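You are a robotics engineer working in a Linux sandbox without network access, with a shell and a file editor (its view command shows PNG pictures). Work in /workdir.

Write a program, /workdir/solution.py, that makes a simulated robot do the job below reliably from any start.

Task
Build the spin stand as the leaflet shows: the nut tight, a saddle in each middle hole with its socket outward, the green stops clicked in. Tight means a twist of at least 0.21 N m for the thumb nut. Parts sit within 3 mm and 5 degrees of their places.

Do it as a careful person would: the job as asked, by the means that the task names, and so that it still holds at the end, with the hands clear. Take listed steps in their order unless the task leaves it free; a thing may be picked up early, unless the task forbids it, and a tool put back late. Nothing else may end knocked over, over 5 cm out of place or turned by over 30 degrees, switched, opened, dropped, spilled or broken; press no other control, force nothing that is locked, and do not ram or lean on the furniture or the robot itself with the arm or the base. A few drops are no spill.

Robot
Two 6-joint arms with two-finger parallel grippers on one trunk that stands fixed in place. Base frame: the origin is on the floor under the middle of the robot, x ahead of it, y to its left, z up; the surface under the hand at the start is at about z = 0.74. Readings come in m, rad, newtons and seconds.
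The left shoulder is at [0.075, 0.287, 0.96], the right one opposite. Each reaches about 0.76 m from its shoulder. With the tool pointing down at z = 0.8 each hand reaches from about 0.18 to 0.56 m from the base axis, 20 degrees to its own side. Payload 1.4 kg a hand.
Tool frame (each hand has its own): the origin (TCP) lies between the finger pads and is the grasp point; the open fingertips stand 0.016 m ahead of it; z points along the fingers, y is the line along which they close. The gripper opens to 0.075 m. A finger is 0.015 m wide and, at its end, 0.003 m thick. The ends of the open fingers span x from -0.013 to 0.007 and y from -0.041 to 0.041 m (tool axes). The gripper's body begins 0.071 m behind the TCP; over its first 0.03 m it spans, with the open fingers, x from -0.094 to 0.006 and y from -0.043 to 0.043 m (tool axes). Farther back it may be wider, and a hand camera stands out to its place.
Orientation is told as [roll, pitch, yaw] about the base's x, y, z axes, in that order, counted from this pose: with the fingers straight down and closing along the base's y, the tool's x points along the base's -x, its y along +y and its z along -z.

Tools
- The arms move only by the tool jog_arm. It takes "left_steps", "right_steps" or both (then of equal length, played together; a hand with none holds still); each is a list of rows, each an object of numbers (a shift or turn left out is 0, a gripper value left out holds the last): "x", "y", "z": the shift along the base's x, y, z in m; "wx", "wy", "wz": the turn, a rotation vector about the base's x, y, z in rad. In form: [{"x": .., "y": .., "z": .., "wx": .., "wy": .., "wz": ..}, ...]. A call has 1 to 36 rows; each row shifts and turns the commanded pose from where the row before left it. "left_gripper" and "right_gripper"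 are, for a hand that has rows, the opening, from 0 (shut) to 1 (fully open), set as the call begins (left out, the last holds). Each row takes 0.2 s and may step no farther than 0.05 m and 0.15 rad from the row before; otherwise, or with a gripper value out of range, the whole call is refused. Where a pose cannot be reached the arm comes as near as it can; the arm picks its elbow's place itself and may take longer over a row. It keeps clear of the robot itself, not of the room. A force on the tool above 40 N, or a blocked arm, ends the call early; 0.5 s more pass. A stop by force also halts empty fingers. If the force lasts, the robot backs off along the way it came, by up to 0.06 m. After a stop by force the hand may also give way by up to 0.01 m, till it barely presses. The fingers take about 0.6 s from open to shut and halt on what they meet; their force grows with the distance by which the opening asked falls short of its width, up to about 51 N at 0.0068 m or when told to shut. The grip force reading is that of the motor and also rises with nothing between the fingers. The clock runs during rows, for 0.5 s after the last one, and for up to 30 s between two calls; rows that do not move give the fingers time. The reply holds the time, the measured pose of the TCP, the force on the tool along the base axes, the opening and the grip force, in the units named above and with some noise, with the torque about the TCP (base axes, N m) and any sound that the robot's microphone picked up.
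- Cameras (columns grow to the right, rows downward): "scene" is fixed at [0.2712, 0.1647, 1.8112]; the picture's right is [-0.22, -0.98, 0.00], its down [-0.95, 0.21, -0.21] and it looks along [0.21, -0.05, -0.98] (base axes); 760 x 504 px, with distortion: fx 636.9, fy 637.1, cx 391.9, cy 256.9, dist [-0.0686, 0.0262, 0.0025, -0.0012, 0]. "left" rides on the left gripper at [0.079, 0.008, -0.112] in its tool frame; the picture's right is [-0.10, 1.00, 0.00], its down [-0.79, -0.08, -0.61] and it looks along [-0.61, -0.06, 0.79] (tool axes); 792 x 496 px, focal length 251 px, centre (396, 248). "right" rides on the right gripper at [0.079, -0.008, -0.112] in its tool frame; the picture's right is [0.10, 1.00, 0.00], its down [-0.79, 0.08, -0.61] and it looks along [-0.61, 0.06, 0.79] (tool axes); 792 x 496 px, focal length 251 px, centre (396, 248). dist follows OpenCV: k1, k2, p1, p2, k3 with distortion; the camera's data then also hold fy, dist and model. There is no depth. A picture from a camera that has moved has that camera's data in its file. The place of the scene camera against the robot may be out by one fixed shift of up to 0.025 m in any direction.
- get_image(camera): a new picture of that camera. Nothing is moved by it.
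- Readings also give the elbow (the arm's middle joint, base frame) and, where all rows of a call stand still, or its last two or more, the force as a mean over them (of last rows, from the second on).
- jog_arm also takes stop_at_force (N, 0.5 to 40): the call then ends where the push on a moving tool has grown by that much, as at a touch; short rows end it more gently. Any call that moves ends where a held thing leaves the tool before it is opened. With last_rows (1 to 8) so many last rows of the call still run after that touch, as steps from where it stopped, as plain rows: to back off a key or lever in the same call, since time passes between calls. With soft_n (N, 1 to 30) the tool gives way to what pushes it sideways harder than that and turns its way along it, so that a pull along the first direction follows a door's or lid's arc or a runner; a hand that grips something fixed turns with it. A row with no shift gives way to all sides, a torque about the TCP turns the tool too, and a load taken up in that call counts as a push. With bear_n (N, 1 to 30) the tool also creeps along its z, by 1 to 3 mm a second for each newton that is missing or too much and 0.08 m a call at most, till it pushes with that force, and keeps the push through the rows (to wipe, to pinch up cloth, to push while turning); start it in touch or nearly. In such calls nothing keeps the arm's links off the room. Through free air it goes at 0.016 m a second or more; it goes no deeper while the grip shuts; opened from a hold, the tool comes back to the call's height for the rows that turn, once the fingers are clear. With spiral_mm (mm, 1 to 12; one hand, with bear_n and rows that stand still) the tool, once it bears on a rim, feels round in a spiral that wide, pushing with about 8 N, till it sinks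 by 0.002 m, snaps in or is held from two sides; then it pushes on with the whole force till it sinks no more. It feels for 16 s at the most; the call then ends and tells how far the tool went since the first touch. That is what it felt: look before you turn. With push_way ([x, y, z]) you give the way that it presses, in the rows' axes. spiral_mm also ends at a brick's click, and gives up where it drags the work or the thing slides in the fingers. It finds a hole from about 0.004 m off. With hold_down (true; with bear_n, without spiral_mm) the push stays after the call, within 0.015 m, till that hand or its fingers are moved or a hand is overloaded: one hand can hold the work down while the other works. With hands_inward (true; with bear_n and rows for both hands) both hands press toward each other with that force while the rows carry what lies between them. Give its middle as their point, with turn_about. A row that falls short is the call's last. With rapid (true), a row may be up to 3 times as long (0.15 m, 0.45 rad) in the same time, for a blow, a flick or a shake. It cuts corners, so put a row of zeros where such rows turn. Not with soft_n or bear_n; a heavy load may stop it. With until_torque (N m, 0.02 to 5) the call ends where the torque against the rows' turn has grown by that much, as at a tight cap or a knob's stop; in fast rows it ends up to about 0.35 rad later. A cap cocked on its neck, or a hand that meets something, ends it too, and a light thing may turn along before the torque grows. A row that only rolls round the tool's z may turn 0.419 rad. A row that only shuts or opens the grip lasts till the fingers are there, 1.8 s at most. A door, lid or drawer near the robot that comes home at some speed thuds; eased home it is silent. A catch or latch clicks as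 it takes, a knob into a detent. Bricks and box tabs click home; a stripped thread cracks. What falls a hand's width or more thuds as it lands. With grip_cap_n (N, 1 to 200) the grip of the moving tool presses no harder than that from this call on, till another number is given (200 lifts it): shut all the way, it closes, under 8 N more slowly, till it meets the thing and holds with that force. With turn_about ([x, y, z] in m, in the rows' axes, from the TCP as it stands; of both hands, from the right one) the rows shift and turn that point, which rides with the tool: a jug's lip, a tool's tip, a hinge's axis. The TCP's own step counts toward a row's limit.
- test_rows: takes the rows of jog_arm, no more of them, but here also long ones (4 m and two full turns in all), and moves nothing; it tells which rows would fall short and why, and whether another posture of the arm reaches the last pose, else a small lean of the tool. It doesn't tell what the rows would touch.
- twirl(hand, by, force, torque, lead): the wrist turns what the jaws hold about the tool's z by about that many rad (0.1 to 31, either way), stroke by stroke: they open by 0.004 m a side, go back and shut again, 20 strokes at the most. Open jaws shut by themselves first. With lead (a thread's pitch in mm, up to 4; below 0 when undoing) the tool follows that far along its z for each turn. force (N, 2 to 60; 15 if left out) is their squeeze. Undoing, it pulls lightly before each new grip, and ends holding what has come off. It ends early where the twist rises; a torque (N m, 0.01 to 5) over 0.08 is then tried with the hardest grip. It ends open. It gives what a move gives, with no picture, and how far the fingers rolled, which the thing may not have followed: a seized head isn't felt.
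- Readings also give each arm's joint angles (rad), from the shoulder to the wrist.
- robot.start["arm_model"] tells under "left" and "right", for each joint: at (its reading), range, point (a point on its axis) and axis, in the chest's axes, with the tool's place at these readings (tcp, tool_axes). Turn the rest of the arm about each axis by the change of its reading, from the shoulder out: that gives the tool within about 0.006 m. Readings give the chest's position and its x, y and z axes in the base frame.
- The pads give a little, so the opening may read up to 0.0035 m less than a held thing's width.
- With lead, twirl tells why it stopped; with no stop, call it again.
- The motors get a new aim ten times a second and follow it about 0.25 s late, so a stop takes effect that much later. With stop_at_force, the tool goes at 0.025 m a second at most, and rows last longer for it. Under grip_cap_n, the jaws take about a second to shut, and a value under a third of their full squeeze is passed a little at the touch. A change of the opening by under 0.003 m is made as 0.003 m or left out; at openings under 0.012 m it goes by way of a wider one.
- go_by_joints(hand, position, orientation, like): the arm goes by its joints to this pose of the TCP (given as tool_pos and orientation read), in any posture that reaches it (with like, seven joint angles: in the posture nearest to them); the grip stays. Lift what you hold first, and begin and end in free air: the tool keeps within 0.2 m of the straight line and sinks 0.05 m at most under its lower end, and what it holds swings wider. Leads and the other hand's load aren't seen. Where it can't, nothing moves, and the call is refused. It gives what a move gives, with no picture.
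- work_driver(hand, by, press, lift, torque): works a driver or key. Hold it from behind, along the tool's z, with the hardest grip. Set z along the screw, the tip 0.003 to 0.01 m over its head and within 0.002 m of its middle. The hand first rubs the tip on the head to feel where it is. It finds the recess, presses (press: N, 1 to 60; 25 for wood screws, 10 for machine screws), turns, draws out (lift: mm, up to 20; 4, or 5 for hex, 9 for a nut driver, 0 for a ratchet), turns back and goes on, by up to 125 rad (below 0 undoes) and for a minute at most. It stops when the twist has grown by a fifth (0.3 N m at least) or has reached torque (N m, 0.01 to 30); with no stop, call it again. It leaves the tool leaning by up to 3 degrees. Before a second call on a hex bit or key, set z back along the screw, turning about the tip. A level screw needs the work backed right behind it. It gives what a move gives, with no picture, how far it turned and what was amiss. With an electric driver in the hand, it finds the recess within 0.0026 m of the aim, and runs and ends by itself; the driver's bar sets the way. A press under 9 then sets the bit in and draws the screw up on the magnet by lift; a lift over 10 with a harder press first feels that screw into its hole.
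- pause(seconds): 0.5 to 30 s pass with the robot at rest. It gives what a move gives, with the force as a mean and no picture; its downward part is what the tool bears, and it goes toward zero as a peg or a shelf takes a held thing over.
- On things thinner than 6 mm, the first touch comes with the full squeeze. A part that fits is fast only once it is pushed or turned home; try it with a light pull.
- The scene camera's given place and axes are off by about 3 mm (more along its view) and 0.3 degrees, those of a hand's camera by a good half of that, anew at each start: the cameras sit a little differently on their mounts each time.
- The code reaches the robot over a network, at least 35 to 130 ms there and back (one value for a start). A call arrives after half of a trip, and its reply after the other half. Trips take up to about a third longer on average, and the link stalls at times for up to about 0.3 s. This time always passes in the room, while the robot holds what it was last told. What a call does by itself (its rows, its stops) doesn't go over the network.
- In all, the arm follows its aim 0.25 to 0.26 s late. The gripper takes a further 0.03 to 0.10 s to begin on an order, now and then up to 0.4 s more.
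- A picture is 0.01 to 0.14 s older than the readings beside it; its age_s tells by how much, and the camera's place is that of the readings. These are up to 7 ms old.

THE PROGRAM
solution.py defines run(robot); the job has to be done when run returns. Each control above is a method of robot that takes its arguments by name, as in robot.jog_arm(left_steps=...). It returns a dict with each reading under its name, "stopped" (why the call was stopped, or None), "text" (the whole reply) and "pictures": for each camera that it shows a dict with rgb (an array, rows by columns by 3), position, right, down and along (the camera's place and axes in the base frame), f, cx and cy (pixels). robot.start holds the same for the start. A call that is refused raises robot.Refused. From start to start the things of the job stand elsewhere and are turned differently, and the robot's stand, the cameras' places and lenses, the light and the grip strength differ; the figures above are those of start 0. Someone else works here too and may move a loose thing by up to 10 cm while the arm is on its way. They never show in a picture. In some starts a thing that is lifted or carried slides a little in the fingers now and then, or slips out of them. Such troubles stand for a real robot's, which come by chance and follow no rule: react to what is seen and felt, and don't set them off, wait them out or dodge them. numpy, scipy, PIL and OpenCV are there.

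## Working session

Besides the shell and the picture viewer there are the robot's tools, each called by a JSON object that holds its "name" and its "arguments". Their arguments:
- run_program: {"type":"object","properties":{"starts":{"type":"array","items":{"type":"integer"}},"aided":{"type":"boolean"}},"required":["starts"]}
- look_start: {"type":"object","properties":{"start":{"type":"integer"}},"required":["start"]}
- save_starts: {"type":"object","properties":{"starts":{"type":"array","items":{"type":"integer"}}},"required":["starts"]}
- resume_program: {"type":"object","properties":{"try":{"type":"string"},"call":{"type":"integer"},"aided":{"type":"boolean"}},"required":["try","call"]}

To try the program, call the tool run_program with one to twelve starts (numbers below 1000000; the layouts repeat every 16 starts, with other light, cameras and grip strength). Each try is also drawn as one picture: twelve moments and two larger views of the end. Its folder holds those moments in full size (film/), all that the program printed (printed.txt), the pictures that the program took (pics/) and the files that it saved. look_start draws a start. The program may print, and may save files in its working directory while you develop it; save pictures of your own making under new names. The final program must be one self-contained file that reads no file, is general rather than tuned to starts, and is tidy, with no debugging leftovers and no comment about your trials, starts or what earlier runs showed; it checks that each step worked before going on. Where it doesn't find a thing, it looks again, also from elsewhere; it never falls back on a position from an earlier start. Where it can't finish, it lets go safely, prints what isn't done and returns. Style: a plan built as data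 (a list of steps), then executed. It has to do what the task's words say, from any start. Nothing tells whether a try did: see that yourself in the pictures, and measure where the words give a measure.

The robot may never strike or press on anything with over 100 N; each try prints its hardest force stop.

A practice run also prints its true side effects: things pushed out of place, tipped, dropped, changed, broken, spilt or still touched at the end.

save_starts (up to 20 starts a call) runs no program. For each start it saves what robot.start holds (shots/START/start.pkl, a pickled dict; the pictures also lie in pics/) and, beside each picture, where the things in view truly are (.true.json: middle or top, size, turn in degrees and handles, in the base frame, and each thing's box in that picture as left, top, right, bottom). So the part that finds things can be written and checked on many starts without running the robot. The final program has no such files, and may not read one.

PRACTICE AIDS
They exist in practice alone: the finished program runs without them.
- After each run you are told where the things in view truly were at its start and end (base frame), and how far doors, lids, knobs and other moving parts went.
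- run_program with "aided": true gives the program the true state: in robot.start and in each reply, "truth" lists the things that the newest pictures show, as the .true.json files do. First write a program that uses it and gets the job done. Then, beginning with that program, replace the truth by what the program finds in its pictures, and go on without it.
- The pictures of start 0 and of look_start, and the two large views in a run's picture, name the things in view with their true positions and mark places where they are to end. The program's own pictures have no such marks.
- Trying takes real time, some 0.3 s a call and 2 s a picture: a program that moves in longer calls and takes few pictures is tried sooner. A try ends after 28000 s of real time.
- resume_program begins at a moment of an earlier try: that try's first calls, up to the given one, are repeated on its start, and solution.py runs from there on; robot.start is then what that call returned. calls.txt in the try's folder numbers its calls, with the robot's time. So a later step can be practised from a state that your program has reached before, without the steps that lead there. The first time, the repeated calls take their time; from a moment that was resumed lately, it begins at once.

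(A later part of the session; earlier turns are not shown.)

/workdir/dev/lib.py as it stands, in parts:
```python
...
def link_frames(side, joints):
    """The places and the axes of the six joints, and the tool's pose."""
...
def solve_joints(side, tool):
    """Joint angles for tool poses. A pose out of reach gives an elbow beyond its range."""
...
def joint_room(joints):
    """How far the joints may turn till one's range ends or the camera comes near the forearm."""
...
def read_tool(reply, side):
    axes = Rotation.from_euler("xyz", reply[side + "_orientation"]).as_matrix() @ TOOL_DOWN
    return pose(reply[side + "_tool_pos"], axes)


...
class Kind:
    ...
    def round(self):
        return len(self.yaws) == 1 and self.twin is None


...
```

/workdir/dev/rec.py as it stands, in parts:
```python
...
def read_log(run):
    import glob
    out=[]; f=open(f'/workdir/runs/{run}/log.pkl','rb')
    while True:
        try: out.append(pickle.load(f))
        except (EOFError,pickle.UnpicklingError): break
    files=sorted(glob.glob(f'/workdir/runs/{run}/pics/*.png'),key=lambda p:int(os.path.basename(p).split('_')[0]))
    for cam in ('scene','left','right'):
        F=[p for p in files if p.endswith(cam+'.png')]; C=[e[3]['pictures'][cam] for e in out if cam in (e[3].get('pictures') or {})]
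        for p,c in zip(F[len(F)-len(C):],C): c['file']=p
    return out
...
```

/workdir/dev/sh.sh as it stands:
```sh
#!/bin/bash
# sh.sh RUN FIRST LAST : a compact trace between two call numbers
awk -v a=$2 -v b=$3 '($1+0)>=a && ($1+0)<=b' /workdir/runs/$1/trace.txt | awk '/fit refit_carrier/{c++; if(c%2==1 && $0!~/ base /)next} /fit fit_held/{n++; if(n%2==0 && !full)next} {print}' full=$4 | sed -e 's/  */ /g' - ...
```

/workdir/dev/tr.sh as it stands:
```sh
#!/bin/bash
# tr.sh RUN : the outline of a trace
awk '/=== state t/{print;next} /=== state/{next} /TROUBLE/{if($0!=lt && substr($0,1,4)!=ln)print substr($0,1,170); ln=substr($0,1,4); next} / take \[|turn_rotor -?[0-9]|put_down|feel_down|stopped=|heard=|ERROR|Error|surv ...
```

View /workdir/tmp/o.png

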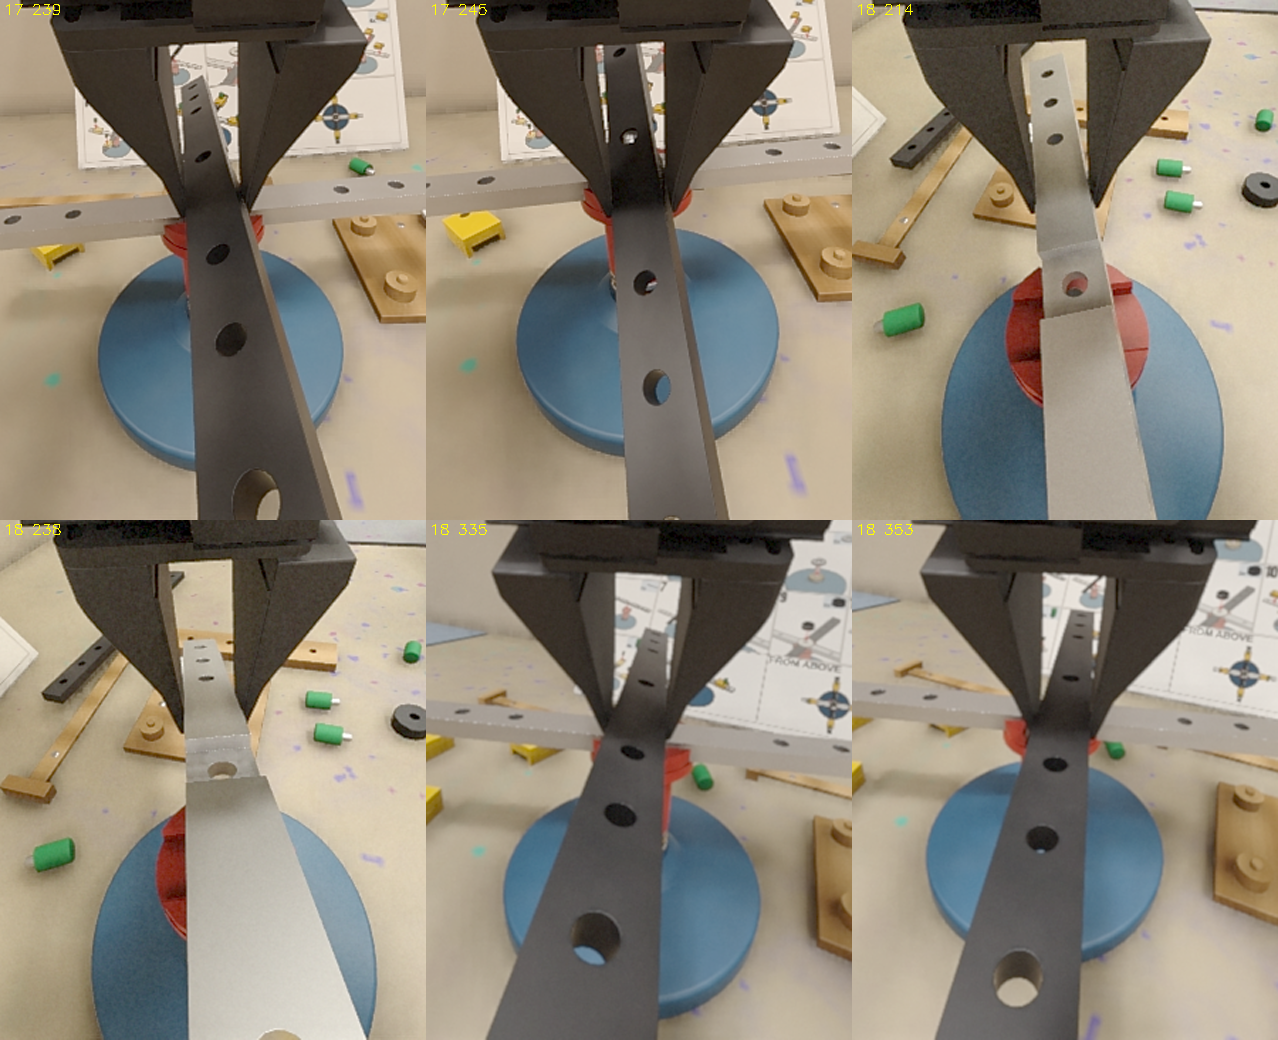

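```bash
cd /workdir; dev/tr.sh 028_start21 | head -12; grep -n -B7 "TROUBLE" runs/028_start21/trace.txt | head -9 | cut -c1-170; echo; dev/tr.sh 028_start22 | cut -c1-130
```

```text
 2 survey
 25   take [left bearing ring@[533 -19  18] [528.1 -21.7  30.4] y-150 l-28 r0 open50 turn0 c1.7]
       height 0.006713
 57   take [right ball cage@[601 -18  18] [596.7 -20.2  31.4] y30 l36 r-0 open50 turn0 c2.9]
       height 0.007288
 97   take [right bearing ring@[532 -90  19] [528.5 -91.2  31.7] y20 l32 r-0 open50 turn0 c2.7]
 113    TROUBLE the right hand's goal is not as planned
 113 === state t1 at call 113 cpu 25
 113 put_down right arr(588, 4, 4) arr(588,)
 124 survey
 147 take [right bearing ring@[ 573 -331    0] [ 568.7 -331.4   15.9] y-0 l32 r-0 open50 turn0 c2.7]
 161    TROUBLE the right hand's goal is not as planned
253- 111      fit fit_held bearing ring q0.22 n103 d[ 0.1  0.0 -0.1]mm [-0.3  0.2 -0.0]deg
254- 111      fit refit_carrier base q0.58 n445 d[-0.3 -0.5 -0.2]mm [-0.0 -0.1 -0.0]deg
255- 112      align.sink_to r rows16 trail[-1.9  0.5 -5.4] F[ 7.6  7.2 -0.2] Tz0.06 open32.3
256- 113    look right hits 19/26 sd0.57 tool [473.4  76.9  89.1] y41 l20 r0 vs model [-0.3 -0.1 -0.4]
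257- 113      fit fit_held bearing ring q0.50 n102 d[-3.0 -2.7 -0.5]mm [-9.1  9.4  0.2]deg
258- 113      fit fit_held bearing ring q0.28 n102 d[-0.4  0.0 -0.2]mm [-0.6 -0.6  0.1]deg
259- 113      fit refit_carrier base q0.57 n444 d[-0.1 -0.4 -0.1]mm [-0.0  0.0 -0.0]deg
260: 113    TROUBLE the right hand's goal is not as planned
261: 113   TROUBLE the right hand's goal is not as planned

 2 survey
 25   take [left bearing ring@[483 -21  18] [480.4 -22.0  32.1] y-150 l-12 r-0 open50 turn0 c0.5]
       height 0.005272
 59   take [right ball cage@[553 -21  18] [550.2 -22.6  32.0] y30 l28 r-0 open50 turn0 c1.8]
 89      lower.feel_down r rows2 trail[ -2.1   1.2 -39.9] F[-1.5 -0.3  5.7] Tz0.05 open32.5
 93   take [left bearing ring@[483 -91  18] [477.6 -92.7  30.4] y-160 l-28 r0 open50 turn0 c1.7]
 118 lower.feel_down l rows2 trail[1.5 1.4 1.8] F[-0.4 -0.2  6.8] Tz-0.09 open32.5
       height 0.003858
 122 take [left red hub@[331 288   0] [330.5 287.5  58.7] y-101 l4 r-0 open70 turn0 c0.1]
 153 lower.feel_down l rows2 trail[ 0.2  5.6 -5.1] F[-0.8 -0.2  4.3] Tz-0.11 open55.1
 157 take [left silver arm@[630 273  12] [627.7 310.0  28.9] y90 l12 r-15 open36 turn0 c1.4]
 180 lower.feel_down l rows2 trail[-0.9  3.7 -0.3] F[0.6 0.6 4.6] Tz0.06 open21.6
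 184 turn_rotor -1.047
 196 take [right black arm@[628 -64  12] [ 624.5 -104.5   28.7] y90 l21 r-20 open36 turn0 c3.2]
 219 lower.feel_down r rows2 trail[0.0 0.0 0.0] F[-0.8 -0.5  4.2] Tz0.01 open21.6 stopped=stopped in row 2 (right hand): it sank a
       height 0.007525
 240 lower.feel_down r rows2 trail[0.0 0.0 0.0] F[-0.9 -0.9  4.2] Tz0.01 open21.6 stopped=stopped in row 2 (right hand): it sank a
       height 0.005405
 244    TROUBLE the right hand's goal is not as planned
 244 === state t1 at call 244 cpu 41
 244 put_down right arr(168, 4, 4) arr(168,)
 255 survey
 278 take [right black arm@[ 477 -269    0] [ 446.7 -242.8   16.4] y-41 l20 r0 open36 turn0 c1.7]
 282      TROUBLE the black arm is not where it was
 282 === state t2 at call 282 cpu 61
 285 survey
 308 take [right black arm@[ 517 -337    0] [ 486.4 -311.3   16.9] y-40 l20 r0 open36 turn0 c1.7]
 330 lower.feel_down r rows2 trail[ 3.5 -2.1 -3.9] F[-1.1 -0.8  4.8] Tz0.00 open21.3
 334 take [right clamp disc@[553 -91  18] [549.4 -88.1  30.8] y140 l-24 r0 open54 turn0 c1.7]
 358 lower.feel_down r rows2 trail[0.0 0.0 0.0] F[-0.8 -0.1  5.5] Tz0.03 open38.5 stopped=stopped in row 2 (right hand): it sank a
       height 0.006716
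 362 take [left thumb nut@[358 -37   0] [357.2 -37.4  18.8] y-120 l-0 r0 open45 turn0 c0.1]
 387 lower.feel_down l rows2 trail[0.0 0.0 0.0] F[-1.3  0.4  5.8] Tz0.00 open30.7 stopped=stopped in row 2 (left hand): it sank an
 391 tighten
 454 g.tighten l rows35 trail[0.0 0.0 0.0] F[-0.3  0.3  1.4] Tz-0.07 open30.2 stopped=stopped in row 18 (left hand): the torque gr
 466 === state tighten2 at call 466 cpu 87
 466 take [left saddle@[496 352   0] [495.9 352.3  20.7] y-3 l4 r0 open46 turn0 c0.2]
 495 take [left saddle@[472 276   0] [471.8 276.8  20.7] y96 l0 r-0 open46 turn0 c0.1]
 529 take [left saddle@[522 435   0] [520.6 435.0  20.9] y26 l12 r-0 open46 turn0 c0.3]
 555 turn_rotor -2.094
 568 take [left saddle@[315 115   0] [312.3 115.3  20.1] y-8 l20 r0 open40 turn0 c0.8]
 594 take [right green stop@[ 533 -241    8] [ 519.1 -219.2   16.5] y-59 l40 r6 open30 turn0 c1.2]
 630 click_in.press r rows6 trail[-4.7 14.1 29.3] F[-4.1 -1.0 13.1] Tz0.00 open14.6 heard=snap
 635 turn_rotor -0.5236
 644    TROUBLE the right arm fell short: out of reach
 644 === state t3 at call 644 cpu 103
 647 survey
 670 tighten
 670 turn_rotor -0.5236
 682 take [right green stop@[690  -8   8] [664.4 -12.1  16.9] y5 l49 r18 open30 turn0 c2.4]
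 751   TROUBLE the green stop doesn't go into its place
 751 === state t4 at call 751 cpu 119
```

```bash
cd /workdir; dev/sh.sh 028_start21 97 113 1 | grep -v "C base"; dev/sh.sh 028_start22 84 93 1| grep -v "C base"
```

```text
 97 lk 10/11 sd0.55 tool [507.9 104.2 73.7] y39 l34 r1
 97 fit fit_mounted ball cage q0.78 n89 d[0.4 0.3 -0.2]mm [0.4 -1.0 -0.0]deg
 97 === state m2 at call 97 cpu 24
 97 === step 5 the upper bearing ring
 97 mount bearing ring
 97 fetch bearing ring
 97 take [right bearing ring@[532 -90 19] [528.5 -91.2 31.7] y20 l32 r-0 open50 turn0 c2.7]
 97 reach [right bearing ring@[532 -90 19] [528.5 -91.2 31.7] y20 l32 r-0 open50 turn0 c2.7]
 97 go right [528.5 -91.2 111.7] y20 l32 r-0 0.05
 98 go.follow r rows8 trail[-0.8 -0.4 -2.2] F[4.5 2.3 0.2] open50.0
 98 align right . [1.0 0.0 9.5] 2
 99 lk 24/30 sd0.50 tool [529.1 -93.0 109.9] y20 l32 r-0
 99 L bearing ring q0.77 n115 d[-0.5 -0.1 -0.0]mm [-0.0 0.0 -0.0]deg
 100 sink r rows14 trail[1.0 1.6 3.5] F[-0.4 0.2 2.5] open50.0
 101 lk 15/17 sd0.45 tool [529.6 -88.7 48.6] y20 l33 r0
 101 L bearing ring q0.71 n117 d[-0.2 -0.4 -0.2]mm [-0.0 0.0 0.0]deg
 102 sink r rows10 trail[0.0 -1.1 -0.2] F[-3.3 -0.9 1.3] open50.0
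 103 lk 16/20 sd0.39 tool [527.9 -92.7 40.4] y20 l32 r0
 103 L bearing ring q0.62 n114 d[0.4 0.0 -0.1]mm [-0.0 0.0 0.0]deg
 104 sink r rows10 trail[1.0 0.7 1.4] F[-0.1 -0.1 3.6] open50.0
 105 lk 15/18 sd0.39 tool [529.6 -91.1 41.9] y20 l32 r-0
 105 L bearing ring q0.68 n116 d[0.1 0.2 -0.1]mm [-0.0 0.0 0.0]deg
 105 -> [528.3 -91.8 40.4] y20 l32 r-0
 106 glide r rows5 trail[0.6 0.1 0.3] F[-4.0 -2.2 2.7] open50.0
 107 take.set_opening r rows1 trail[1.6 0.2 0.1] F[-3.0 -0.8 3.7] open32.3
 108 lk 16/19 sd0.35 tool [530.2 -91.6 30.9] y20 l32 r-0
 109 glide r rows4 trail[3.0 0.1 -4.6] F[0.2 0.2 -3.7] open32.3
 109 -> right
 109 set_down right bearing ring base@[508 106 0] [0.0 0.0 -700.0] y20 l180 r0 0.0025
 109 go right [506.0 104.7 111.4] y40 l32 r0 0.0323
 110 go.follow r rows15 trail[0.6 -3.4 -0.2] F[0.7 1.4 0.4] open32.3
 110 align right . [4.7 0.0 12.0] 3
 111 lk 15/20 sd0.59 tool [506.9 100.2 109.6] y38 l32 r-0
 111 H bearing ring q0.31 n101 d[2.7 2.2 1.4]mm [8.1 -9.3 0.2]deg
 111 H bearing ring q0.22 n103 d[0.1 0.0 -0.1]mm [-0.3 0.2 -0.0]deg
 112 sink r rows16 trail[-1.9 0.5 -5.4] F[7.6 7.2 -0.2] open32.3
 113 lk 19/26 sd0.57 tool [473.4 76.9 89.1] y41 l20 r0
 113 H bearing ring q0.50 n102 d[-3.0 -2.7 -0.5]mm [-9.1 9.4 0.2]deg
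 113 H bearing ring q0.28 n102 d[-0.4 0.0 -0.2]mm [-0.6 -0.6 0.1]deg
 113 TROUBLE the right hand's goal is not as planned
 113 TROUBLE the right hand's goal is not as planned
 113 TROUBLE the right hand's goal is not as planned
 113 === state t1 at call 113 cpu 25
 113 === step 0 freeing the hands
 113 free_hands
 113 put_down right arr(588, 4, 4) arr(588,)
 84 lk 26/30 sd0.42 tool [456.6 104.4 103.4] y40 l28 r-0
 84 H ball cage q0.70 n105 d[0.5 0.8 -0.2]mm [0.5 -0.1 -0.1]deg
 84 H ball cage q0.74 n105 d[0.1 0.4 0.2]mm [0.4 0.1 -0.1]deg
 85 sink r rows10 trail[-0.3 -0.1 0.3] F[3.2 4.2 0.9] open32.5
 86 lk 25/29 sd0.42 tool [456.6 103.6 103.8] y40 l28 r-0
 86 H ball cage q0.72 n105 d[0.8 1.1 -0.4]mm [0.5 -0.1 -0.1]deg
 86 H ball cage q0.72 n105 d[0.1 0.4 0.2]mm [0.4 0.1 -0.0]deg
 86 -> [457.3 103.7 103.3] y40 l28 r-0
 86 lower right [457.3 103.7 103.3] y40 l28 r-0 0.0475
 87 glide r rows7 trail[0.2 0.6 3.2] F[-6.5 -6.1 0.6] open32.5
 88 glide r rows4 trail[0.7 0.8 4.6] F[-1.0 -0.2 1.9] open32.5
 89 lower.feel_down r rows2 trail[-2.1 1.2 -39.9] F[-1.5 -0.3 5.7] open32.5
 89 height_over right base@[458 105 0] [0.0 0.0 -706.0] y10 l180 r0
 90 lk 9/15 sd0.62 tool [457.4 104.2 51.0] y39 l32 r1
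 90 H ball cage q0.81 n84 d[-0.5 -0.3 0.7]mm [-0.6 0.7 -0.2]deg
 90 H ball cage q0.83 n80 d[-0.1 0.2 0.4]mm [-0.3 0.5 -0.2]deg
 90 -> 0.001155
 90 let_go right 0.007
 91 let_go.set_opening r rows1 trail[-1.8 -4.2 -2.7] F[-3.5 -4.5 3.7] open43.4
 92 glide r rows4 trail[-6.8 -9.1 -13.7] F[0.6 0.6 -3.8] open43.4
 92 check_seated right ball cage@[458 105 34]
 93 lk 14/19 sd0.55 tool [449.9 94.1 60.0] y38 l29 r-0
 93 fit fit_mounted ball cage q0.80 n81 d[0.5 0.3 0.6]mm [0.0 -0.8 0.0]deg
 93 === state m2 at call 93 cpu 29
 93 === step 5 the upper bearing ring
 93 mount bearing ring
 93 fetch bearing ring
 93 take [left bearing ring@[483 -91 18] [477.6 -92.7 30.4] y-160 l-28 r0 open50 turn0 c1.7]
 93 reach [left bearing ring@[483 -91 18] [477.6 -92.7 30.4] y-160 l-28 r0 open50 turn0 c1.7]
 93 go left [477.6 -92.6 110.4] y-160 l-28 r0 0.05
```

```bash
cd /workdir; dev/sh.sh 028_start22 586 644 | grep -v " sink \| lk " | tail -62
```

```text
 605 L green stop q0.86 n59 d[-0.0 0.0 0.0]mm [-0.0 -0.0 0.1]deg
 605 L green stop q0.54 n89 d[-0.0 -0.0 0.0]mm [-0.0 -0.0 0.0]deg
 607 L green stop q0.89 n60 d[-0.0 -0.2 0.0]mm [0.0 0.0 0.0]deg
 607 L green stop q0.62 n90 d[-0.1 -0.1 0.0]mm [0.0 0.0 -0.0]deg
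 607 -> [517.6 -221.0 35.4] y-59 l40 r6
 608 glide r rows7 trail[-1.7 -1.0 1.5] F[-6.7 -1.9 7.5] open29.6
 609 take.set_opening r rows1 trail[-3.4 -2.8 0.8] F[-2.5 1.9 7.2] open14.6
 611 glide r rows4 trail[2.1 -1.5 -4.2] F[1.4 1.4 -1.9] open14.6
 611 -> right
 611 set_down right green stop saddle@[376 48 94] [13.0 0.0 -729.5] y-80 l180 r0 0.0005
 611 go right [371.2 33.2 152.4] y-51 l-49 r0 0.0146
 612 go.follow r rows28 trail[1.9 -2.0 0.0] F[-3.5 -1.3 0.8] open14.6
 612 align right . [-12.2 -0.1 23.7] 3
 613 H green stop q0.69 n45 d[2.9 -3.4 -1.6]mm [-0.9 -1.1 -0.0]deg
 613 C saddle q0.81 n61 d[1.9 1.0 0.7]mm [-0.2 0.3 -0.0]deg
 615 H green stop q0.68 n42 d[0.0 0.0 -0.2]mm [-0.2 -0.1 0.0]deg
 615 C saddle q0.57 n37 d[0.3 0.1 0.1]mm [-0.0 0.0 0.0]deg
 617 H green stop q0.59 n42 d[0.1 0.0 0.0]mm [0.1 -0.1 -0.0]deg
 617 C saddle q0.65 n38 d[0.2 -0.1 0.0]mm [-0.0 0.0 0.1]deg
 619 H green stop q0.67 n42 d[0.2 -0.0 0.0]mm [-0.1 -0.3 0.0]deg
 619 C saddle q0.56 n41 d[1.4 0.8 0.5]mm [-0.1 0.2 0.0]deg
 621 H green stop q0.68 n42 d[0.1 0.1 -0.0]mm [0.0 -0.2 0.0]deg
 621 C saddle q0.50 n38 d[0.2 -0.1 0.0]mm [-0.0 0.0 0.1]deg
 623 H green stop q0.77 n42 d[0.1 -0.0 -0.0]mm [-0.1 -0.3 0.0]deg
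 623 C saddle q0.57 n40 d[0.1 -0.0 0.1]mm [-0.0 0.0 0.1]deg
 625 H green stop q0.62 n42 d[0.1 0.0 0.0]mm [-0.0 -0.2 0.0]deg
 625 C saddle q0.66 n40 d[1.5 0.8 0.6]mm [-0.1 0.2 0.0]deg
 626 -> [370.9 36.1 144.5] y-51 l-51 r-0
 626 click_in right [370.9 36.1 144.5] y-51 l-51 r-0 0.0082
 627 glide r rows6 trail[-0.7 -0.4 1.2] F[-5.4 -0.8 2.0] open14.6
 628 click_in.press r rows6 trail[-1.5 4.2 10.5] F[0.8 0.5 6.8] open14.6
 629 click_in.press r rows6 trail[-3.6 9.7 22.1] F[-2.8 -0.3 9.3] open14.6
 630 click_in.press r rows6 trail[-4.7 14.1 29.3] F[-4.1 -1.0 13.1] open14.6 heard=snap
 631 click_in.press r rows8 trail[-1.8 4.1 9.4] F[2.1 0.5 4.8] open14.6
 632 click_in.press r rows6 trail[0.5 -0.3 -2.2] F[2.6 0.7 -0.5] open14.6
 632 -> True
 632 let_go right 0.018
 633 let_go.set_opening r rows1 trail[-0.1 -0.0 -1.7] F[1.8 0.4 -0.1] open33.5
 634 glide r rows4 trail[0.8 0.5 -6.1] F[1.2 0.5 -2.6] open33.5
 634 check_seated right green stop@[365 40 104]
 635 fit fit_mounted green stop q0.81 n37 d[2.9 1.3 -0.1]mm [-1.0 1.8 0.3]deg
 635 === state m13 at call 635 cpu 101
 635 mount green stop
 635 fetch green stop
 635 turn_rotor -0.5236
 635 reach [right silver arm@[458 105 94] [339.4 21.9 107.6] y35 l52 r-0 open36 turn0 c1.3]
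 635 go right [339.3 22.0 147.6] y35 l52 r-0 0.036
 636 go.follow r rows22 trail[-2.3 -2.1 -4.3] F[0.1 -0.3 2.4] open36.7
 636 align right . [1.0 0.0 9.5] 1
 637 C silver arm q0.31 n69 d[-0.2 -0.1 -0.2]mm [0.2 -0.2 0.0]deg
 639 C silver arm q0.47 n67 d[0.2 0.2 0.2]mm [-0.2 0.3 -0.0]deg
 641 C silver arm q0.47 n64 d[0.2 0.2 0.2]mm [-0.2 0.3 -0.0]deg
 641 -> [340.4 21.4 123.3] y35 l52 r-0
 642 glide r rows7 trail[-0.0 -0.4 0.7] F[-1.0 0.3 2.2] open36.7
 643 turn_rotor.set_opening r rows1 trail[-0.0 -0.0 -0.0] F[-1.1 -1.8 2.5] open23.7
 644 turn_rotor.follow r rows14 trail[0.0 0.0 0.0] F[-0.6 -4.5 0.7] open23.7
 644 TROUBLE the right arm fell short: out of reach
 644 TROUBLE the right arm fell short: out of reach
 644 TROUBLE the right arm fell short: out of reach
 644 === state t3 at call 644 cpu 103
 644 === step 0 freeing the hands
 644 free_hands
```

```bash
cd /workdir/dev; python3 - <<'E'
from ov import *
import glob
for run in sorted(os.listdir('/workdir/runs')):
    if not os.path.exists(f'/workdir/runs/{run}/log.pkl') or int(run[:3])<18: continue
    try: L=read_log(run)
    except Exception as e: continue
    for e in L:
        if e[1]=='jog_arm' and 'out of reach' in e[3].get('text',''):
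            side='left' if 'left_steps' in e[2] else 'right'
            j=solve_joints(side,read_tool(e[3],side))
            t=e[3]['text']; i=t.find('out of reach')
            print(run,e[0],side,j.round(2),'room %.2f'%joint_room(j),'|',t[max(0,i-60):i+200].replace('\n',' '))
E
python3 ov.py 028_start21 108:c 111:c 111:0 113:c 113:0 -c 5 -s 300
```

```text
020_start11 422 right [ 0.74  0.92 -0.77 -0.05 -0.17  0.43] room -0.01 | 8, -0.428] right_elbow: [0.229, -0.1449, 1.1211] right hand out of reach, approached as far as the arm can: row 16 (row 16: joint 4 at its end (1 is at the shoulder); short by 0.012 m and 0.035 rad) right joints allow a turn about the tool's z of: [0.175, -1.5
028_start18 380 right [ 0.95  1.25 -1.22 -0.43 -0.27 -0.44] room -0.07 | 43, 0.442] right_elbow: [0.2169, -0.0809, 1.045] right hand out of reach, approached as far as the arm can: row 2 (row 2: the arm can't take that pose from this posture; short by 0.0 m and 0.0 rad) right joints allow a turn about the tool's z of: [1.571, 0.0] 
028_start22 240 right [ 0.79  1.28 -1.25 -0.12  0.03  0.15] room -0.08 | , -0.154] right_elbow: [0.2521, -0.1061, 1.0351] right hand out of reach, approached as far as the arm can: row 2 (row 2: the arm can't take that pose from this posture; short by 0.0 m and 0.0 rad) right joints allow a turn about the tool's z of: [2.269, -1.92
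028_start22 644 right [ 1.13  0.43  0.46 -1.61 -0.61 -0.68] room 0.42 | 2.178, 0.684] right_elbow: [0.1159, -0.183, 1.2] right hand out of reach, approached as far as the arm can: row 9 (row 9: the arm would meet the robot's body; short by 0.004 m and 0.035 rad) right joints allow a turn about the tool's z of: [0.0, -2.793] chest 
```

View /workdir/tmp/o.png

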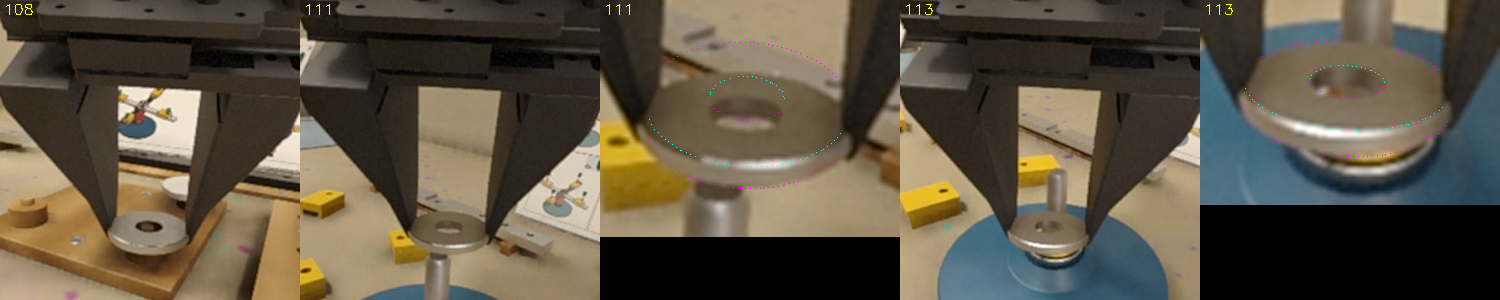

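```bash
cd /workdir/dev; python3 - <<'E'
from ov import *
W=[]
for run in sorted(os.listdir('/workdir/runs')):
    if not os.path.exists(f'/workdir/runs/{run}/log.pkl') or int(run[:3])<14: continue
    try: L=read_log(run)
    except Exception as e: continue
    for e in L:
        if e[1]=='jog_arm':
            side='left' if 'left_steps' in e[2] else 'right'
            j=solve_joints(side,read_tool(e[3],side)); P=link_frames(side,j)[0]
            s=1 if side=='left' else -1
            W.append([*(P[3]*(1,s,1)),*(P[4]*(1,s,1)),j[0]*s,j[1],'body' in e[3]['text']])
            if 'body' in e[3]['text']: print(run,e[0],P.round(3))
W=np.array(W); print(len(W))
for i in np.argsort(W[:,0]+np.maximum(np.abs(W[:,1])-0.25,0))[:400:25]: print(W[i].round(3))
print('swing'); 
for i in np.argsort(W[:,6])[:60:4]: print(W[i].round(3))
E
cd ..; dev/sh.sh 028_start22 568 594 | grep -v " sink \| lk " | tail -24
```

```text
028_start22 644 [[ 0.06  -0.3    0.96 ]
 [ 0.069 -0.282  0.96 ]
 [ 0.116 -0.183  1.2  ]
 [ 0.202 -0.001  1.048]
 [ 0.222  0.043  0.992]
 [ 0.222  0.043  0.992]]
2623
[ 0.201  0.     1.048  0.222 -0.044  0.992 -1.13   0.431  0.   ]
[ 0.282 -0.144  0.992  0.283 -0.146  0.918 -1.108  1.124  0.   ]
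[ 0.3    0.075  1.191  0.303  0.072  1.117 -0.752  0.222  0.   ]
[ 0.314  0.149  1.036  0.361  0.121  0.985 -0.537  0.354  0.   ]
[ 0.334 -0.103  1.081  0.355 -0.134  1.018 -0.974  0.96   0.   ]
[ 0.333  0.259  1.04   0.329  0.259  0.966 -0.15   0.281  0.   ]
[ 0.345 -0.108  1.112  0.366 -0.137  1.048 -0.96   1.03   0.   ]
[ 0.351 -0.105  1.112  0.372 -0.133  1.047 -0.947  1.039  0.   ]
[ 0.36  -0.112  1.113  0.377 -0.136  1.045 -0.942  1.157  0.   ]
[ 0.364  0.132  1.189  0.365  0.132  1.115 -0.504  0.293  0.   ]
[ 0.368  0.146  1.153  0.364  0.148  1.079 -0.464  0.304  0.   ]
[ 0.372  0.214  1.107  0.411  0.204  1.044 -0.268  0.288  0.   ]
[ 0.376  0.091  1.193  0.4    0.075  1.125 -0.585  0.416  0.   ]
[ 0.383  0.157  1.117  0.403  0.148  1.046 -0.416  0.378  0.   ]
[ 0.395  0.095  1.191  0.416  0.082  1.122 -0.55   0.474  0.   ]
[ 0.401  0.172  1.21   0.406  0.171  1.137 -0.358  0.357  0.   ]
swing
[ 0.202 -0.002  1.07   0.222 -0.045  1.014 -1.131  0.388  0.   ]
[ 0.281 -0.144  1.021  0.283 -0.146  0.947 -1.108  1.074  0.   ]
[ 0.282 -0.144  0.996  0.284 -0.147  0.922 -1.107  1.118  0.   ]
[ 0.282 -0.142  1.004  0.284 -0.146  0.93  -1.106  1.096  0.   ]
[ 0.307 -0.159  1.013  0.299 -0.144  0.941 -1.077  1.257  0.   ]
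[ 0.311 -0.159  1.008  0.307 -0.15   0.934 -1.07   1.276  0.   ]
[ 0.291 -0.096  1.021  0.302 -0.116  0.951 -1.043  0.905  0.   ]
[ 0.293 -0.096  1.011  0.305 -0.116  0.94  -1.039  0.929  0.   ]
[ 0.338 -0.117  1.067  0.347 -0.13   0.995 -0.983  1.056  0.   ]
[ 0.333 -0.102  1.079  0.355 -0.134  1.016 -0.974  0.959  0.   ]
[ 0.34  -0.11   1.089  0.348 -0.122  1.017 -0.971  1.019  0.   ]
[ 0.343 -0.108  1.113  0.363 -0.137  1.048 -0.965  1.015  0.   ]
[ 0.345 -0.109  1.106  0.365 -0.138  1.041 -0.963  1.032  0.   ]
[ 0.345 -0.108  1.112  0.366 -0.137  1.048 -0.96   1.03   0.   ]
[ 0.345 -0.107  1.108  0.365 -0.136  1.042 -0.96   1.02   0.   ]
 586 H saddle q0.83 n146 d[-0.7 -0.7 0.8]mm [-0.1 -0.1 -0.1]deg
 586 C silver arm q0.65 n136 d[1.8 0.4 0.4]mm [-0.3 0.5 -0.0]deg
 588 H saddle q0.82 n145 d[-0.6 -0.6 0.7]mm [-0.1 -0.2 -0.0]deg
 588 C silver arm q0.66 n134 d[1.7 0.4 0.4]mm [-0.3 0.5 -0.0]deg
 588 -> [376.4 48.4 129.6] y34 l19 r-0
 588 lower left [376.4 48.4 129.6] y34 l19 r-0 0.0105
 589 glide l rows7 trail[0.3 -0.3 0.6] F[-0.9 1.3 1.3] open31.2
 590 glide l rows3 trail[1.0 0.8 0.9] F[-0.3 0.2 2.5] open31.2
 590 height_over left silver arm@[458 105 94] [100.0 0.0 -739.5] y-0 l180 r0
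 591 H saddle q0.85 n136 d[-1.1 -0.8 1.0]mm [-0.2 -0.0 0.1]deg
 591 C silver arm q0.70 n132 d[1.6 0.3 0.4]mm [-0.3 0.5 -0.0]deg
 591 -> 0.0004832
 591 let_go left 0.007
 592 let_go.set_opening l rows1 trail[0.5 -0.0 0.3] F[-2.4 1.7 1.2] open39.3
 593 glide l rows4 trail[1.6 -0.7 -3.9] F[1.1 -0.2 -2.2] open39.3
 593 check_seated left saddle@[376 48 94]
 594 fit fit_mounted saddle q0.88 n146 d[1.1 -0.6 3.0]mm [-0.2 0.3 -0.2]deg
 594 === state m12 at call 594 cpu 98
 594 === step 13 the green stops
 594 mount green stop
 594 fetch green stop
 594 take [right green stop@[533 -241 8] [519.1 -219.2 16.5] y-59 l40 r6 open30 turn0 c1.2]
 594 reach [right green stop@[533 -241 8] [519.1 -219.2 16.5] y-59 l40 r6 open30 turn0 c1.2]
 594 go right [511.9 -223.4 96.1] y-59 l40 r6 0.0298
```

```bash
cd /workdir; dev/tr.sh 028_start29 | sed -n 1,22p | cut -c1-140; n=$(grep -m1 " drag " runs/028_start29/trace.txt | awk '{print $1}'); dev/sh.sh 028_start29 $n $((n+14))
```

```text
 2 survey
 25   take [left green stop@[559  89   8] [575.7  90.3  17.6] y1 l24 r-6 open30 turn0 c4.0]
 35   put_down left arr(300, 4, 4) arr(300,)
 45   take [left bearing ring@[492  37  18] [490.3  35.7  32.0] y-140 l-8 r-0 open50 turn0 c0.4]
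       height 0.003164
 75   take [left ball cage@[563  37  18] [559.1  34.9  31.6] y-150 l-20 r0 open50 turn0 c1.9]
       height 0.004373
 106 take [left bearing ring@[492 -34  18] [490.0 -31.8  31.8] y-40 l24 r-0 open50 turn0 c1.4]
 133 take [left red hub@[320 228   0] [320.2 228.7  58.9] y84 l4 r0 open70 turn0 c0.1]
 161 lower.feel_down l rows2 trail[ -2.8   3.0 -19.1] F[-0.3  0.7  4.0] Tz-0.09 open54.7
 167      TROUBLE the left hand's goal is not as planned
 169      TROUBLE the left hand's goal is not as planned
 171      TROUBLE the left hand's goal is not as planned
 173      TROUBLE the left hand's goal is not as planned
 175      TROUBLE the left hand's goal is not as planned
 177      TROUBLE the left hand's goal is not as planned
 179      TROUBLE the left hand's goal is not as planned
 181      TROUBLE the left hand's goal is not as planned
 183      TROUBLE the left hand's goal is not as planned
 185      TROUBLE the left hand's goal is not as planned
 187      TROUBLE the left hand's goal is not as planned
 189      TROUBLE the left hand's goal is not as planned
 165 lk 29/35 sd0.40 tool [455.8 163.8 130.9] y32 l4 r-1
 165 fit fit_mounted red hub q0.65 n337 d[-1.0 0.1 1.7]mm [0.3 -0.4 -2.2]deg
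 165 === state m4 at call 165 cpu 35
 165 === step 7 the silver arm
 165 mount silver arm
 165 fetch silver arm
 165 drag silver arm@[690 272 0]
 165 reach [left silver arm@[690 272 0] [677.9 399.4 23.3] y-75 l0 r40 open0 turn0 c0.0]
 165 go left [628.3 386.0 84.6] y-75 l0 r40 0
 166 go.follow l rows19 trail[-11.6 -0.9 0.8] F[0.1 0.3 1.6] open0.0
 166 align left . [1.0 0.0 9.5] 2
 167 lk 13/17 sd0.76 tool [616.5 384.9 85.6] y-74 l-2 r39
 167 L silver arm q0.45 n124 d[-0.0 0.0 -0.0]mm [-0.0 -0.0 -0.0]deg
 167 TROUBLE the left hand's goal is not as planned
 167 TROUBLE the left hand's goal is not as planned
 167 TROUBLE the left hand's goal is not as planned
 167 drag silver arm@[690 272 0]
 167 reach [left silver arm@[690 272 0] [675.9 398.8 21.7] y-75 l0 r50 open0 turn0 c0.0]
 167 go left [616.7 383.0 73.1] y-75 l0 r50 0
 168 go.follow l rows5 trail[1.0 -0.5 -3.2] F[0.9 0.5 1.8] open0.0
 168 align left . [1.0 0.0 9.5] 2
 169 lk 10/13 sd0.79 tool [618.3 384.0 71.2] y-75 l-0 r50
 169 L silver arm q0.67 n129 d[-0.6 -0.2 -0.0]mm [-0.0 -0.0 -0.2]deg
 169 TROUBLE the left hand's goal is not as planned
 169 TROUBLE the left hand's goal is not as planned
 169 TROUBLE the left hand's goal is not as planned
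 169 drag silver arm@[689 272 0]
 169 reach [left silver arm@[689 272 0] [675.6 398.6 21.6] y-75 l0 r50 open0 turn0 c0.0]
 169 go left [616.4 382.8 73.0] y-75 l0 r50 0
 170 go.follow l rows1 trail[-0.1 0.6 -3.4] F[4.9 -0.6 -1.3] open0.0
 170 align left . [1.0 0.0 9.5] 2
 171 lk 10/14 sd0.76 tool [616.7 383.5 69.9] y-75 l-1 r50
 171 L silver arm q0.65 n129 d[-0.6 0.2 -0.0]mm [-0.0 -0.0 -0.4]deg
 171 TROUBLE the left hand's goal is not as planned
 171 TROUBLE the left hand's goal is not as planned
 171 TROUBLE the left hand's goal is not as planned
 171 drag silver arm@[688 272 0]
 171 reach [left silver arm@[688 272 0] [677.9 399.4 23.2] y-75 l0 r40 open0 turn0 c0.0]
 171 go left [628.3 386.1 84.5] y-75 l0 r40 0
 172 go.follow l rows5 trail[4.4 2.1 9.0] F[-4.2 -0.3 -0.3] open0.0
 172 align left . [1.0 0.0 9.5] 2
 173 lk 10/15 sd0.82 tool [632.7 385.4 93.1] y-76 l-1 r42
 173 L silver arm q0.37 n162 d[1.5 0.4 -0.0]mm [-0.0 -0.0 0.3]deg
 173 TROUBLE the left hand's goal is not as planned
 173 TROUBLE the left hand's goal is not as planned
 173 TROUBLE the left hand's goal is not as planned
 173 drag silver arm@[690 273 0]
 173 reach [left silver arm@[690 273 0] [678.6 399.8 23.1] y-75 l0 r40 open0 turn0 c0.0]
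 173 go left [629.0 386.5 84.4] y-75 l0 r40 0
 174 go.follow l rows1 trail[0.2 -0.6 2.4] F[-4.5 0.1 2.0] open0.0
 174 align left . [1.0 0.0 9.5] 2
 175 lk 11/15 sd0.75 tool [629.6 384.9 87.2] y-75 l0 r40
 175 L silver arm q0.37 n146 d[0.9 -0.3 -0.0]mm [-0.0 -0.0 0.5]deg
 175 TROUBLE the left hand's goal is not as planned
 175 TROUBLE the left hand's goal is not as planned
 175 TROUBLE the left hand's goal is not as planned
 175 drag silver arm@[691 272 0]
 175 reach [left silver arm@[691 272 0] [677.3 399.2 22.3] y-75 l0 r45 open0 turn0 c0.0]
 175 go left [622.7 384.6 78.9] y-75 l0 r45 0
 176 go.follow l rows4 trail[-5.3 -2.2 -11.6] F[6.5 -0.4 -2.9] open0.0
 176 align left . [1.0 0.0 9.5] 2
 177 lk 11/15 sd0.73 tool [617.1 383.7 66.9] y-75 l0 r42
 177 L silver arm q0.57 n132 d[-1.2 0.5 -0.0]mm [0.0 -0.0 -0.3]deg
 177 TROUBLE the left hand's goal is not as planned
 177 TROUBLE the left hand's goal is not as planned
 177 TROUBLE the left hand's goal is not as planned
 177 drag silver arm@[690 273 0]
 177 reach [left silver arm@[690 273 0] [675.9 399.5 21.5] y-75 l0 r50 open0 turn0 c0.0]
 177 go left [616.7 383.6 72.9] y-75 l0 r50 0
 178 go.follow l rows4 trail[-0.4 0.6 -1.4] F[5.5 -1.3 -2.4] open0.0
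 178 align left . [1.0 0.0 9.5] 2
 179 lk 10/13 sd0.77 tool [617.3 383.8 72.8] y-74 l2 r50
 179 L silver arm q0.69 n132 d[-0.2 -0.7 -0.0]mm [-0.0 -0.0 -0.2]deg
 179 TROUBLE the left hand's goal is not as planned
 179 TROUBLE the left hand's goal is not as planned
 179 TROUBLE the left hand's goal is not as planned
 179 drag silver arm@[689 272 0]
 179 reach [left silver arm@[689 272 0] [676.1 398.8 21.4] y-75 l0 r50 open0 turn0 c0.0]
 179 go left [616.9 382.9 72.8] y-75 l0 r50 0
```

```bash
cd /workdir; grep "fit_mounted saddle\|review" runs/028_start22/trace.txt | grep -v "silver\|green" | tail -32 | cut -c1-120 | awk '{k=$0} k!=p{print} {p=k}' | tail -14; dev/sh.sh 028_start22 682 725 | grep -v " sink \| lk \| L " | head -50
```

```text
  25  review_rotor .
 278  review_rotor .
 308  review_rotor .
 495     fit fit_mounted saddle q0.93 n145 d[1.8 0.5 2.4]mm [-0.4  0.1  0.1]deg
 529     fit fit_mounted saddle q0.89 n140 d[ 2.0 -0.1  1.7]mm [-1.3  0.8  0.5]deg
 555     fit fit_mounted saddle q0.90 n136 d[ 2.2 -0.4  1.8]mm [ 0.3 -0.3 -0.2]deg
 594     fit fit_mounted saddle q0.88 n146 d[ 1.1 -0.6  3.0]mm [-0.2  0.3 -0.2]deg
 670  review_rotor .
 670     fit review saddle q0.84 n478 d[-0.6  1.2  1.1]mm [-0.2  0.0  2.2]deg
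 670     fit review saddle q0.32 n477 d[-1.0  0.3  0.5]mm [-0.2 -0.2  1.9]deg
 670     fit review saddle q0.82 n368 d[3.4 1.9 0.6]mm [ 0.1 -0.5 -0.1]deg
 670     fit review saddle q0.84 n317 d[3.2 0.8 1.0]mm [-0.0 -0.2 -0.1]deg
 682 C black arm q0.48 n77 d[-0.1 0.2 0.0]mm [-0.1 0.0 0.0]deg
 682 take [right green stop@[690 -8 8] [664.4 -12.1 16.9] y5 l49 r18 open30 turn0 c2.4]
 682 reach [right green stop@[690 -8 8] [664.4 -12.1 16.9] y5 l49 r18 open30 turn0 c2.4]
 682 go right [666.5 -36.8 93.0] y5 l49 r18 0.0298
 683 go.follow r rows15 trail[-2.0 -1.8 -2.1] F[0.7 -1.1 2.4] open29.6
 683 align right . [1.0 0.0 9.5] 2
 688 -> [665.4 -18.9 37.5] y5 l49 r18
 689 glide r rows7 trail[1.8 -0.1 3.1] F[-11.1 -4.8 4.3] open29.6
 690 take.set_opening r rows1 trail[2.3 0.8 3.7] F[-3.5 -2.0 2.6] open14.3
 692 glide r rows4 trail[2.7 1.5 -3.9] F[5.4 2.7 -3.7] open14.3
 692 -> right
 692 set_down right green stop saddle@[438 8 95] [13.0 0.0 -729.5] y50 l180 r0 0.0005
 692 go right [441.0 -16.9 152.5] y-69 l-41 r0 0.0143
 693 go.follow r rows31 trail[0.8 -1.7 0.9] F[-2.1 -0.2 2.1] open14.3
 693 align right . [-6.2 -0.7 26.6] 3
 694 H green stop q0.85 n50 d[0.5 0.5 2.0]mm [-0.1 -0.3 -0.8]deg
 694 C saddle q0.78 n79 d[1.0 1.8 0.7]mm [-0.3 0.2 -0.0]deg
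 696 H green stop q0.80 n51 d[0.2 0.0 2.0]mm [-1.0 0.3 -0.6]deg
 696 C saddle q0.67 n82 d[1.0 1.7 0.8]mm [-0.3 0.2 -0.0]deg
 698 H green stop q0.83 n51 d[0.5 0.3 2.1]mm [-0.5 -0.1 -0.8]deg
 698 C saddle q0.75 n82 d[1.1 1.6 0.9]mm [-0.4 0.2 -0.0]deg
 700 H green stop q0.84 n51 d[0.4 0.4 2.0]mm [-0.4 -0.0 -0.8]deg
 700 C saddle q0.67 n82 d[1.1 1.7 0.9]mm [-0.4 0.2 -0.0]deg
 700 -> [443.1 -15.8 143.2] y-68 l-41 r-0
 700 click_in right [443.1 -15.8 143.2] y-68 l-41 r-0 0.0082
 701 glide r rows6 trail[0.7 0.4 1.6] F[-0.4 0.4 1.4] open14.3
 702 click_in.press r rows6 trail[-0.2 4.9 10.3] F[-1.1 -0.1 6.5] open14.3
 703 click_in.press r rows6 trail[-1.9 12.0 21.1] F[3.6 1.3 11.0] open14.3
 704 click_in.press r rows6 trail[-2.0 18.8 31.4] F[1.3 -0.1 16.4] open14.3
 705 click_in.press r rows6 trail[-2.9 26.2 41.3] F[2.1 0.8 21.9] open14.3
 706 click_in.press r rows6 trail[-4.3 33.2 50.2] F[1.4 1.3 24.5] open14.3
 707 click_in.press r rows6 trail[-5.4 41.9 58.2] F[1.4 0.6 28.8] open14.3
 708 click_in.press r rows14 trail[-1.5 5.6 10.1] F[4.1 1.0 5.9] open14.3
 709 click_in.press r rows6 trail[-0.1 1.0 0.1] F[-1.0 -1.1 -0.2] open14.3
 709 -> False
 710 glide r rows6 trail[1.6 -0.1 -5.2] F[0.2 0.0 -3.0] open14.3
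 710 align right . [-6.2 -0.7 26.6] 3
 711 H green stop q0.85 n51 d[0.4 0.3 2.3]mm [-0.4 0.0 -0.7]deg
 711 C saddle q0.59 n90 d[1.1 1.6 0.8]mm [-0.3 0.2 0.0]deg
 713 H green stop q0.83 n50 d[0.5 0.3 2.2]mm [-0.5 -0.2 -0.7]deg
 713 C saddle q0.69 n81 d[1.0 1.4 0.7]mm [-0.3 0.2 0.0]deg
 715 H green stop q0.85 n51 d[0.5 0.3 2.0]mm [-0.7 -0.1 -0.8]deg
 715 C saddle q0.70 n81 d[0.9 1.4 0.8]mm [-0.3 0.2 -0.0]deg
 717 H green stop q0.85 n51 d[0.4 0.3 2.2]mm [-0.5 -0.0 -0.8]deg
 717 C saddle q0.66 n82 d[1.0 1.5 0.8]mm [-0.3 0.2 0.0]deg
 717 -> [441.7 -15.7 142.8] y-68 l-41 r-0
 717 click_in right [441.7 -15.7 142.8] y-68 l-41 r-0 0.0082
 718 glide r rows7 trail[-0.9 -0.7 0.9] F[-4.0 -0.8 2.4] open14.3
 719 click_in.press r rows6 trail[-1.0 5.0 9.2] F[-6.7 -0.6 5.4] open14.3
 720 click_in.press r rows6 trail[-1.5 11.0 18.4] F[3.1 0.5 9.6] open14.3
```

```bash
cd /workdir/dev; python3 ov.py 028_start22 495:0 529:0 555:0 594:0 694:c 694:3 700:c 700:3 -c 4 -s 320; grep -n "set_down" ../runs/028_start22/trace.txt | tail -7 | cut -c1-140; grep "fit review" ../runs/028_start22/trace.txt | tail -30 | cut -c1-110 | sort -k6 -r | head -8
```

```text
921: 375  set_down left thumb nut red hub@[458 105  44] [   0.0    0.0 -668.5] y-60 l180 r0 0
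1103: 477  set_down left saddle silver arm@[458 105  94] [-100.0    0.0 -739.5] y180 l180 r0 0
1188: 507  set_down left saddle black arm@[458 105  94] [ 100.0    0.0 -739.5] y-0 l180 r0 0
1276: 539  set_down left saddle black arm@[458 105  94] [-100.0    0.0 -739.5] y180 l180 r0 0
1376: 578  set_down left saddle silver arm@[458 105  94] [ 100.0    0.0 -739.5] y-0 l180 r0 0
1465: 611  set_down right green stop saddle@[376  48  94] [  13.0    0.0 -729.5] y-80 l180 r0 0.0005
1667: 692  set_down right green stop saddle@[438   8  95] [  13.0    0.0 -729.5] y50 l180 r0 0.0005
 670     fit review saddle q0.84 n478 d[-0.6  1.2  1.1]mm [-0.2  0.0  2.2]deg
 670     fit review saddle q0.32 n477 d[-1.0  0.3  0.5]mm [-0.2 -0.2  1.9]deg
 670     fit review saddle q0.82 n368 d[3.4 1.9 0.6]mm [ 0.1 -0.5 -0.1]deg
 670     fit review saddle q0.84 n317 d[3.2 0.8 1.0]mm [-0.0 -0.2 -0.1]deg
```

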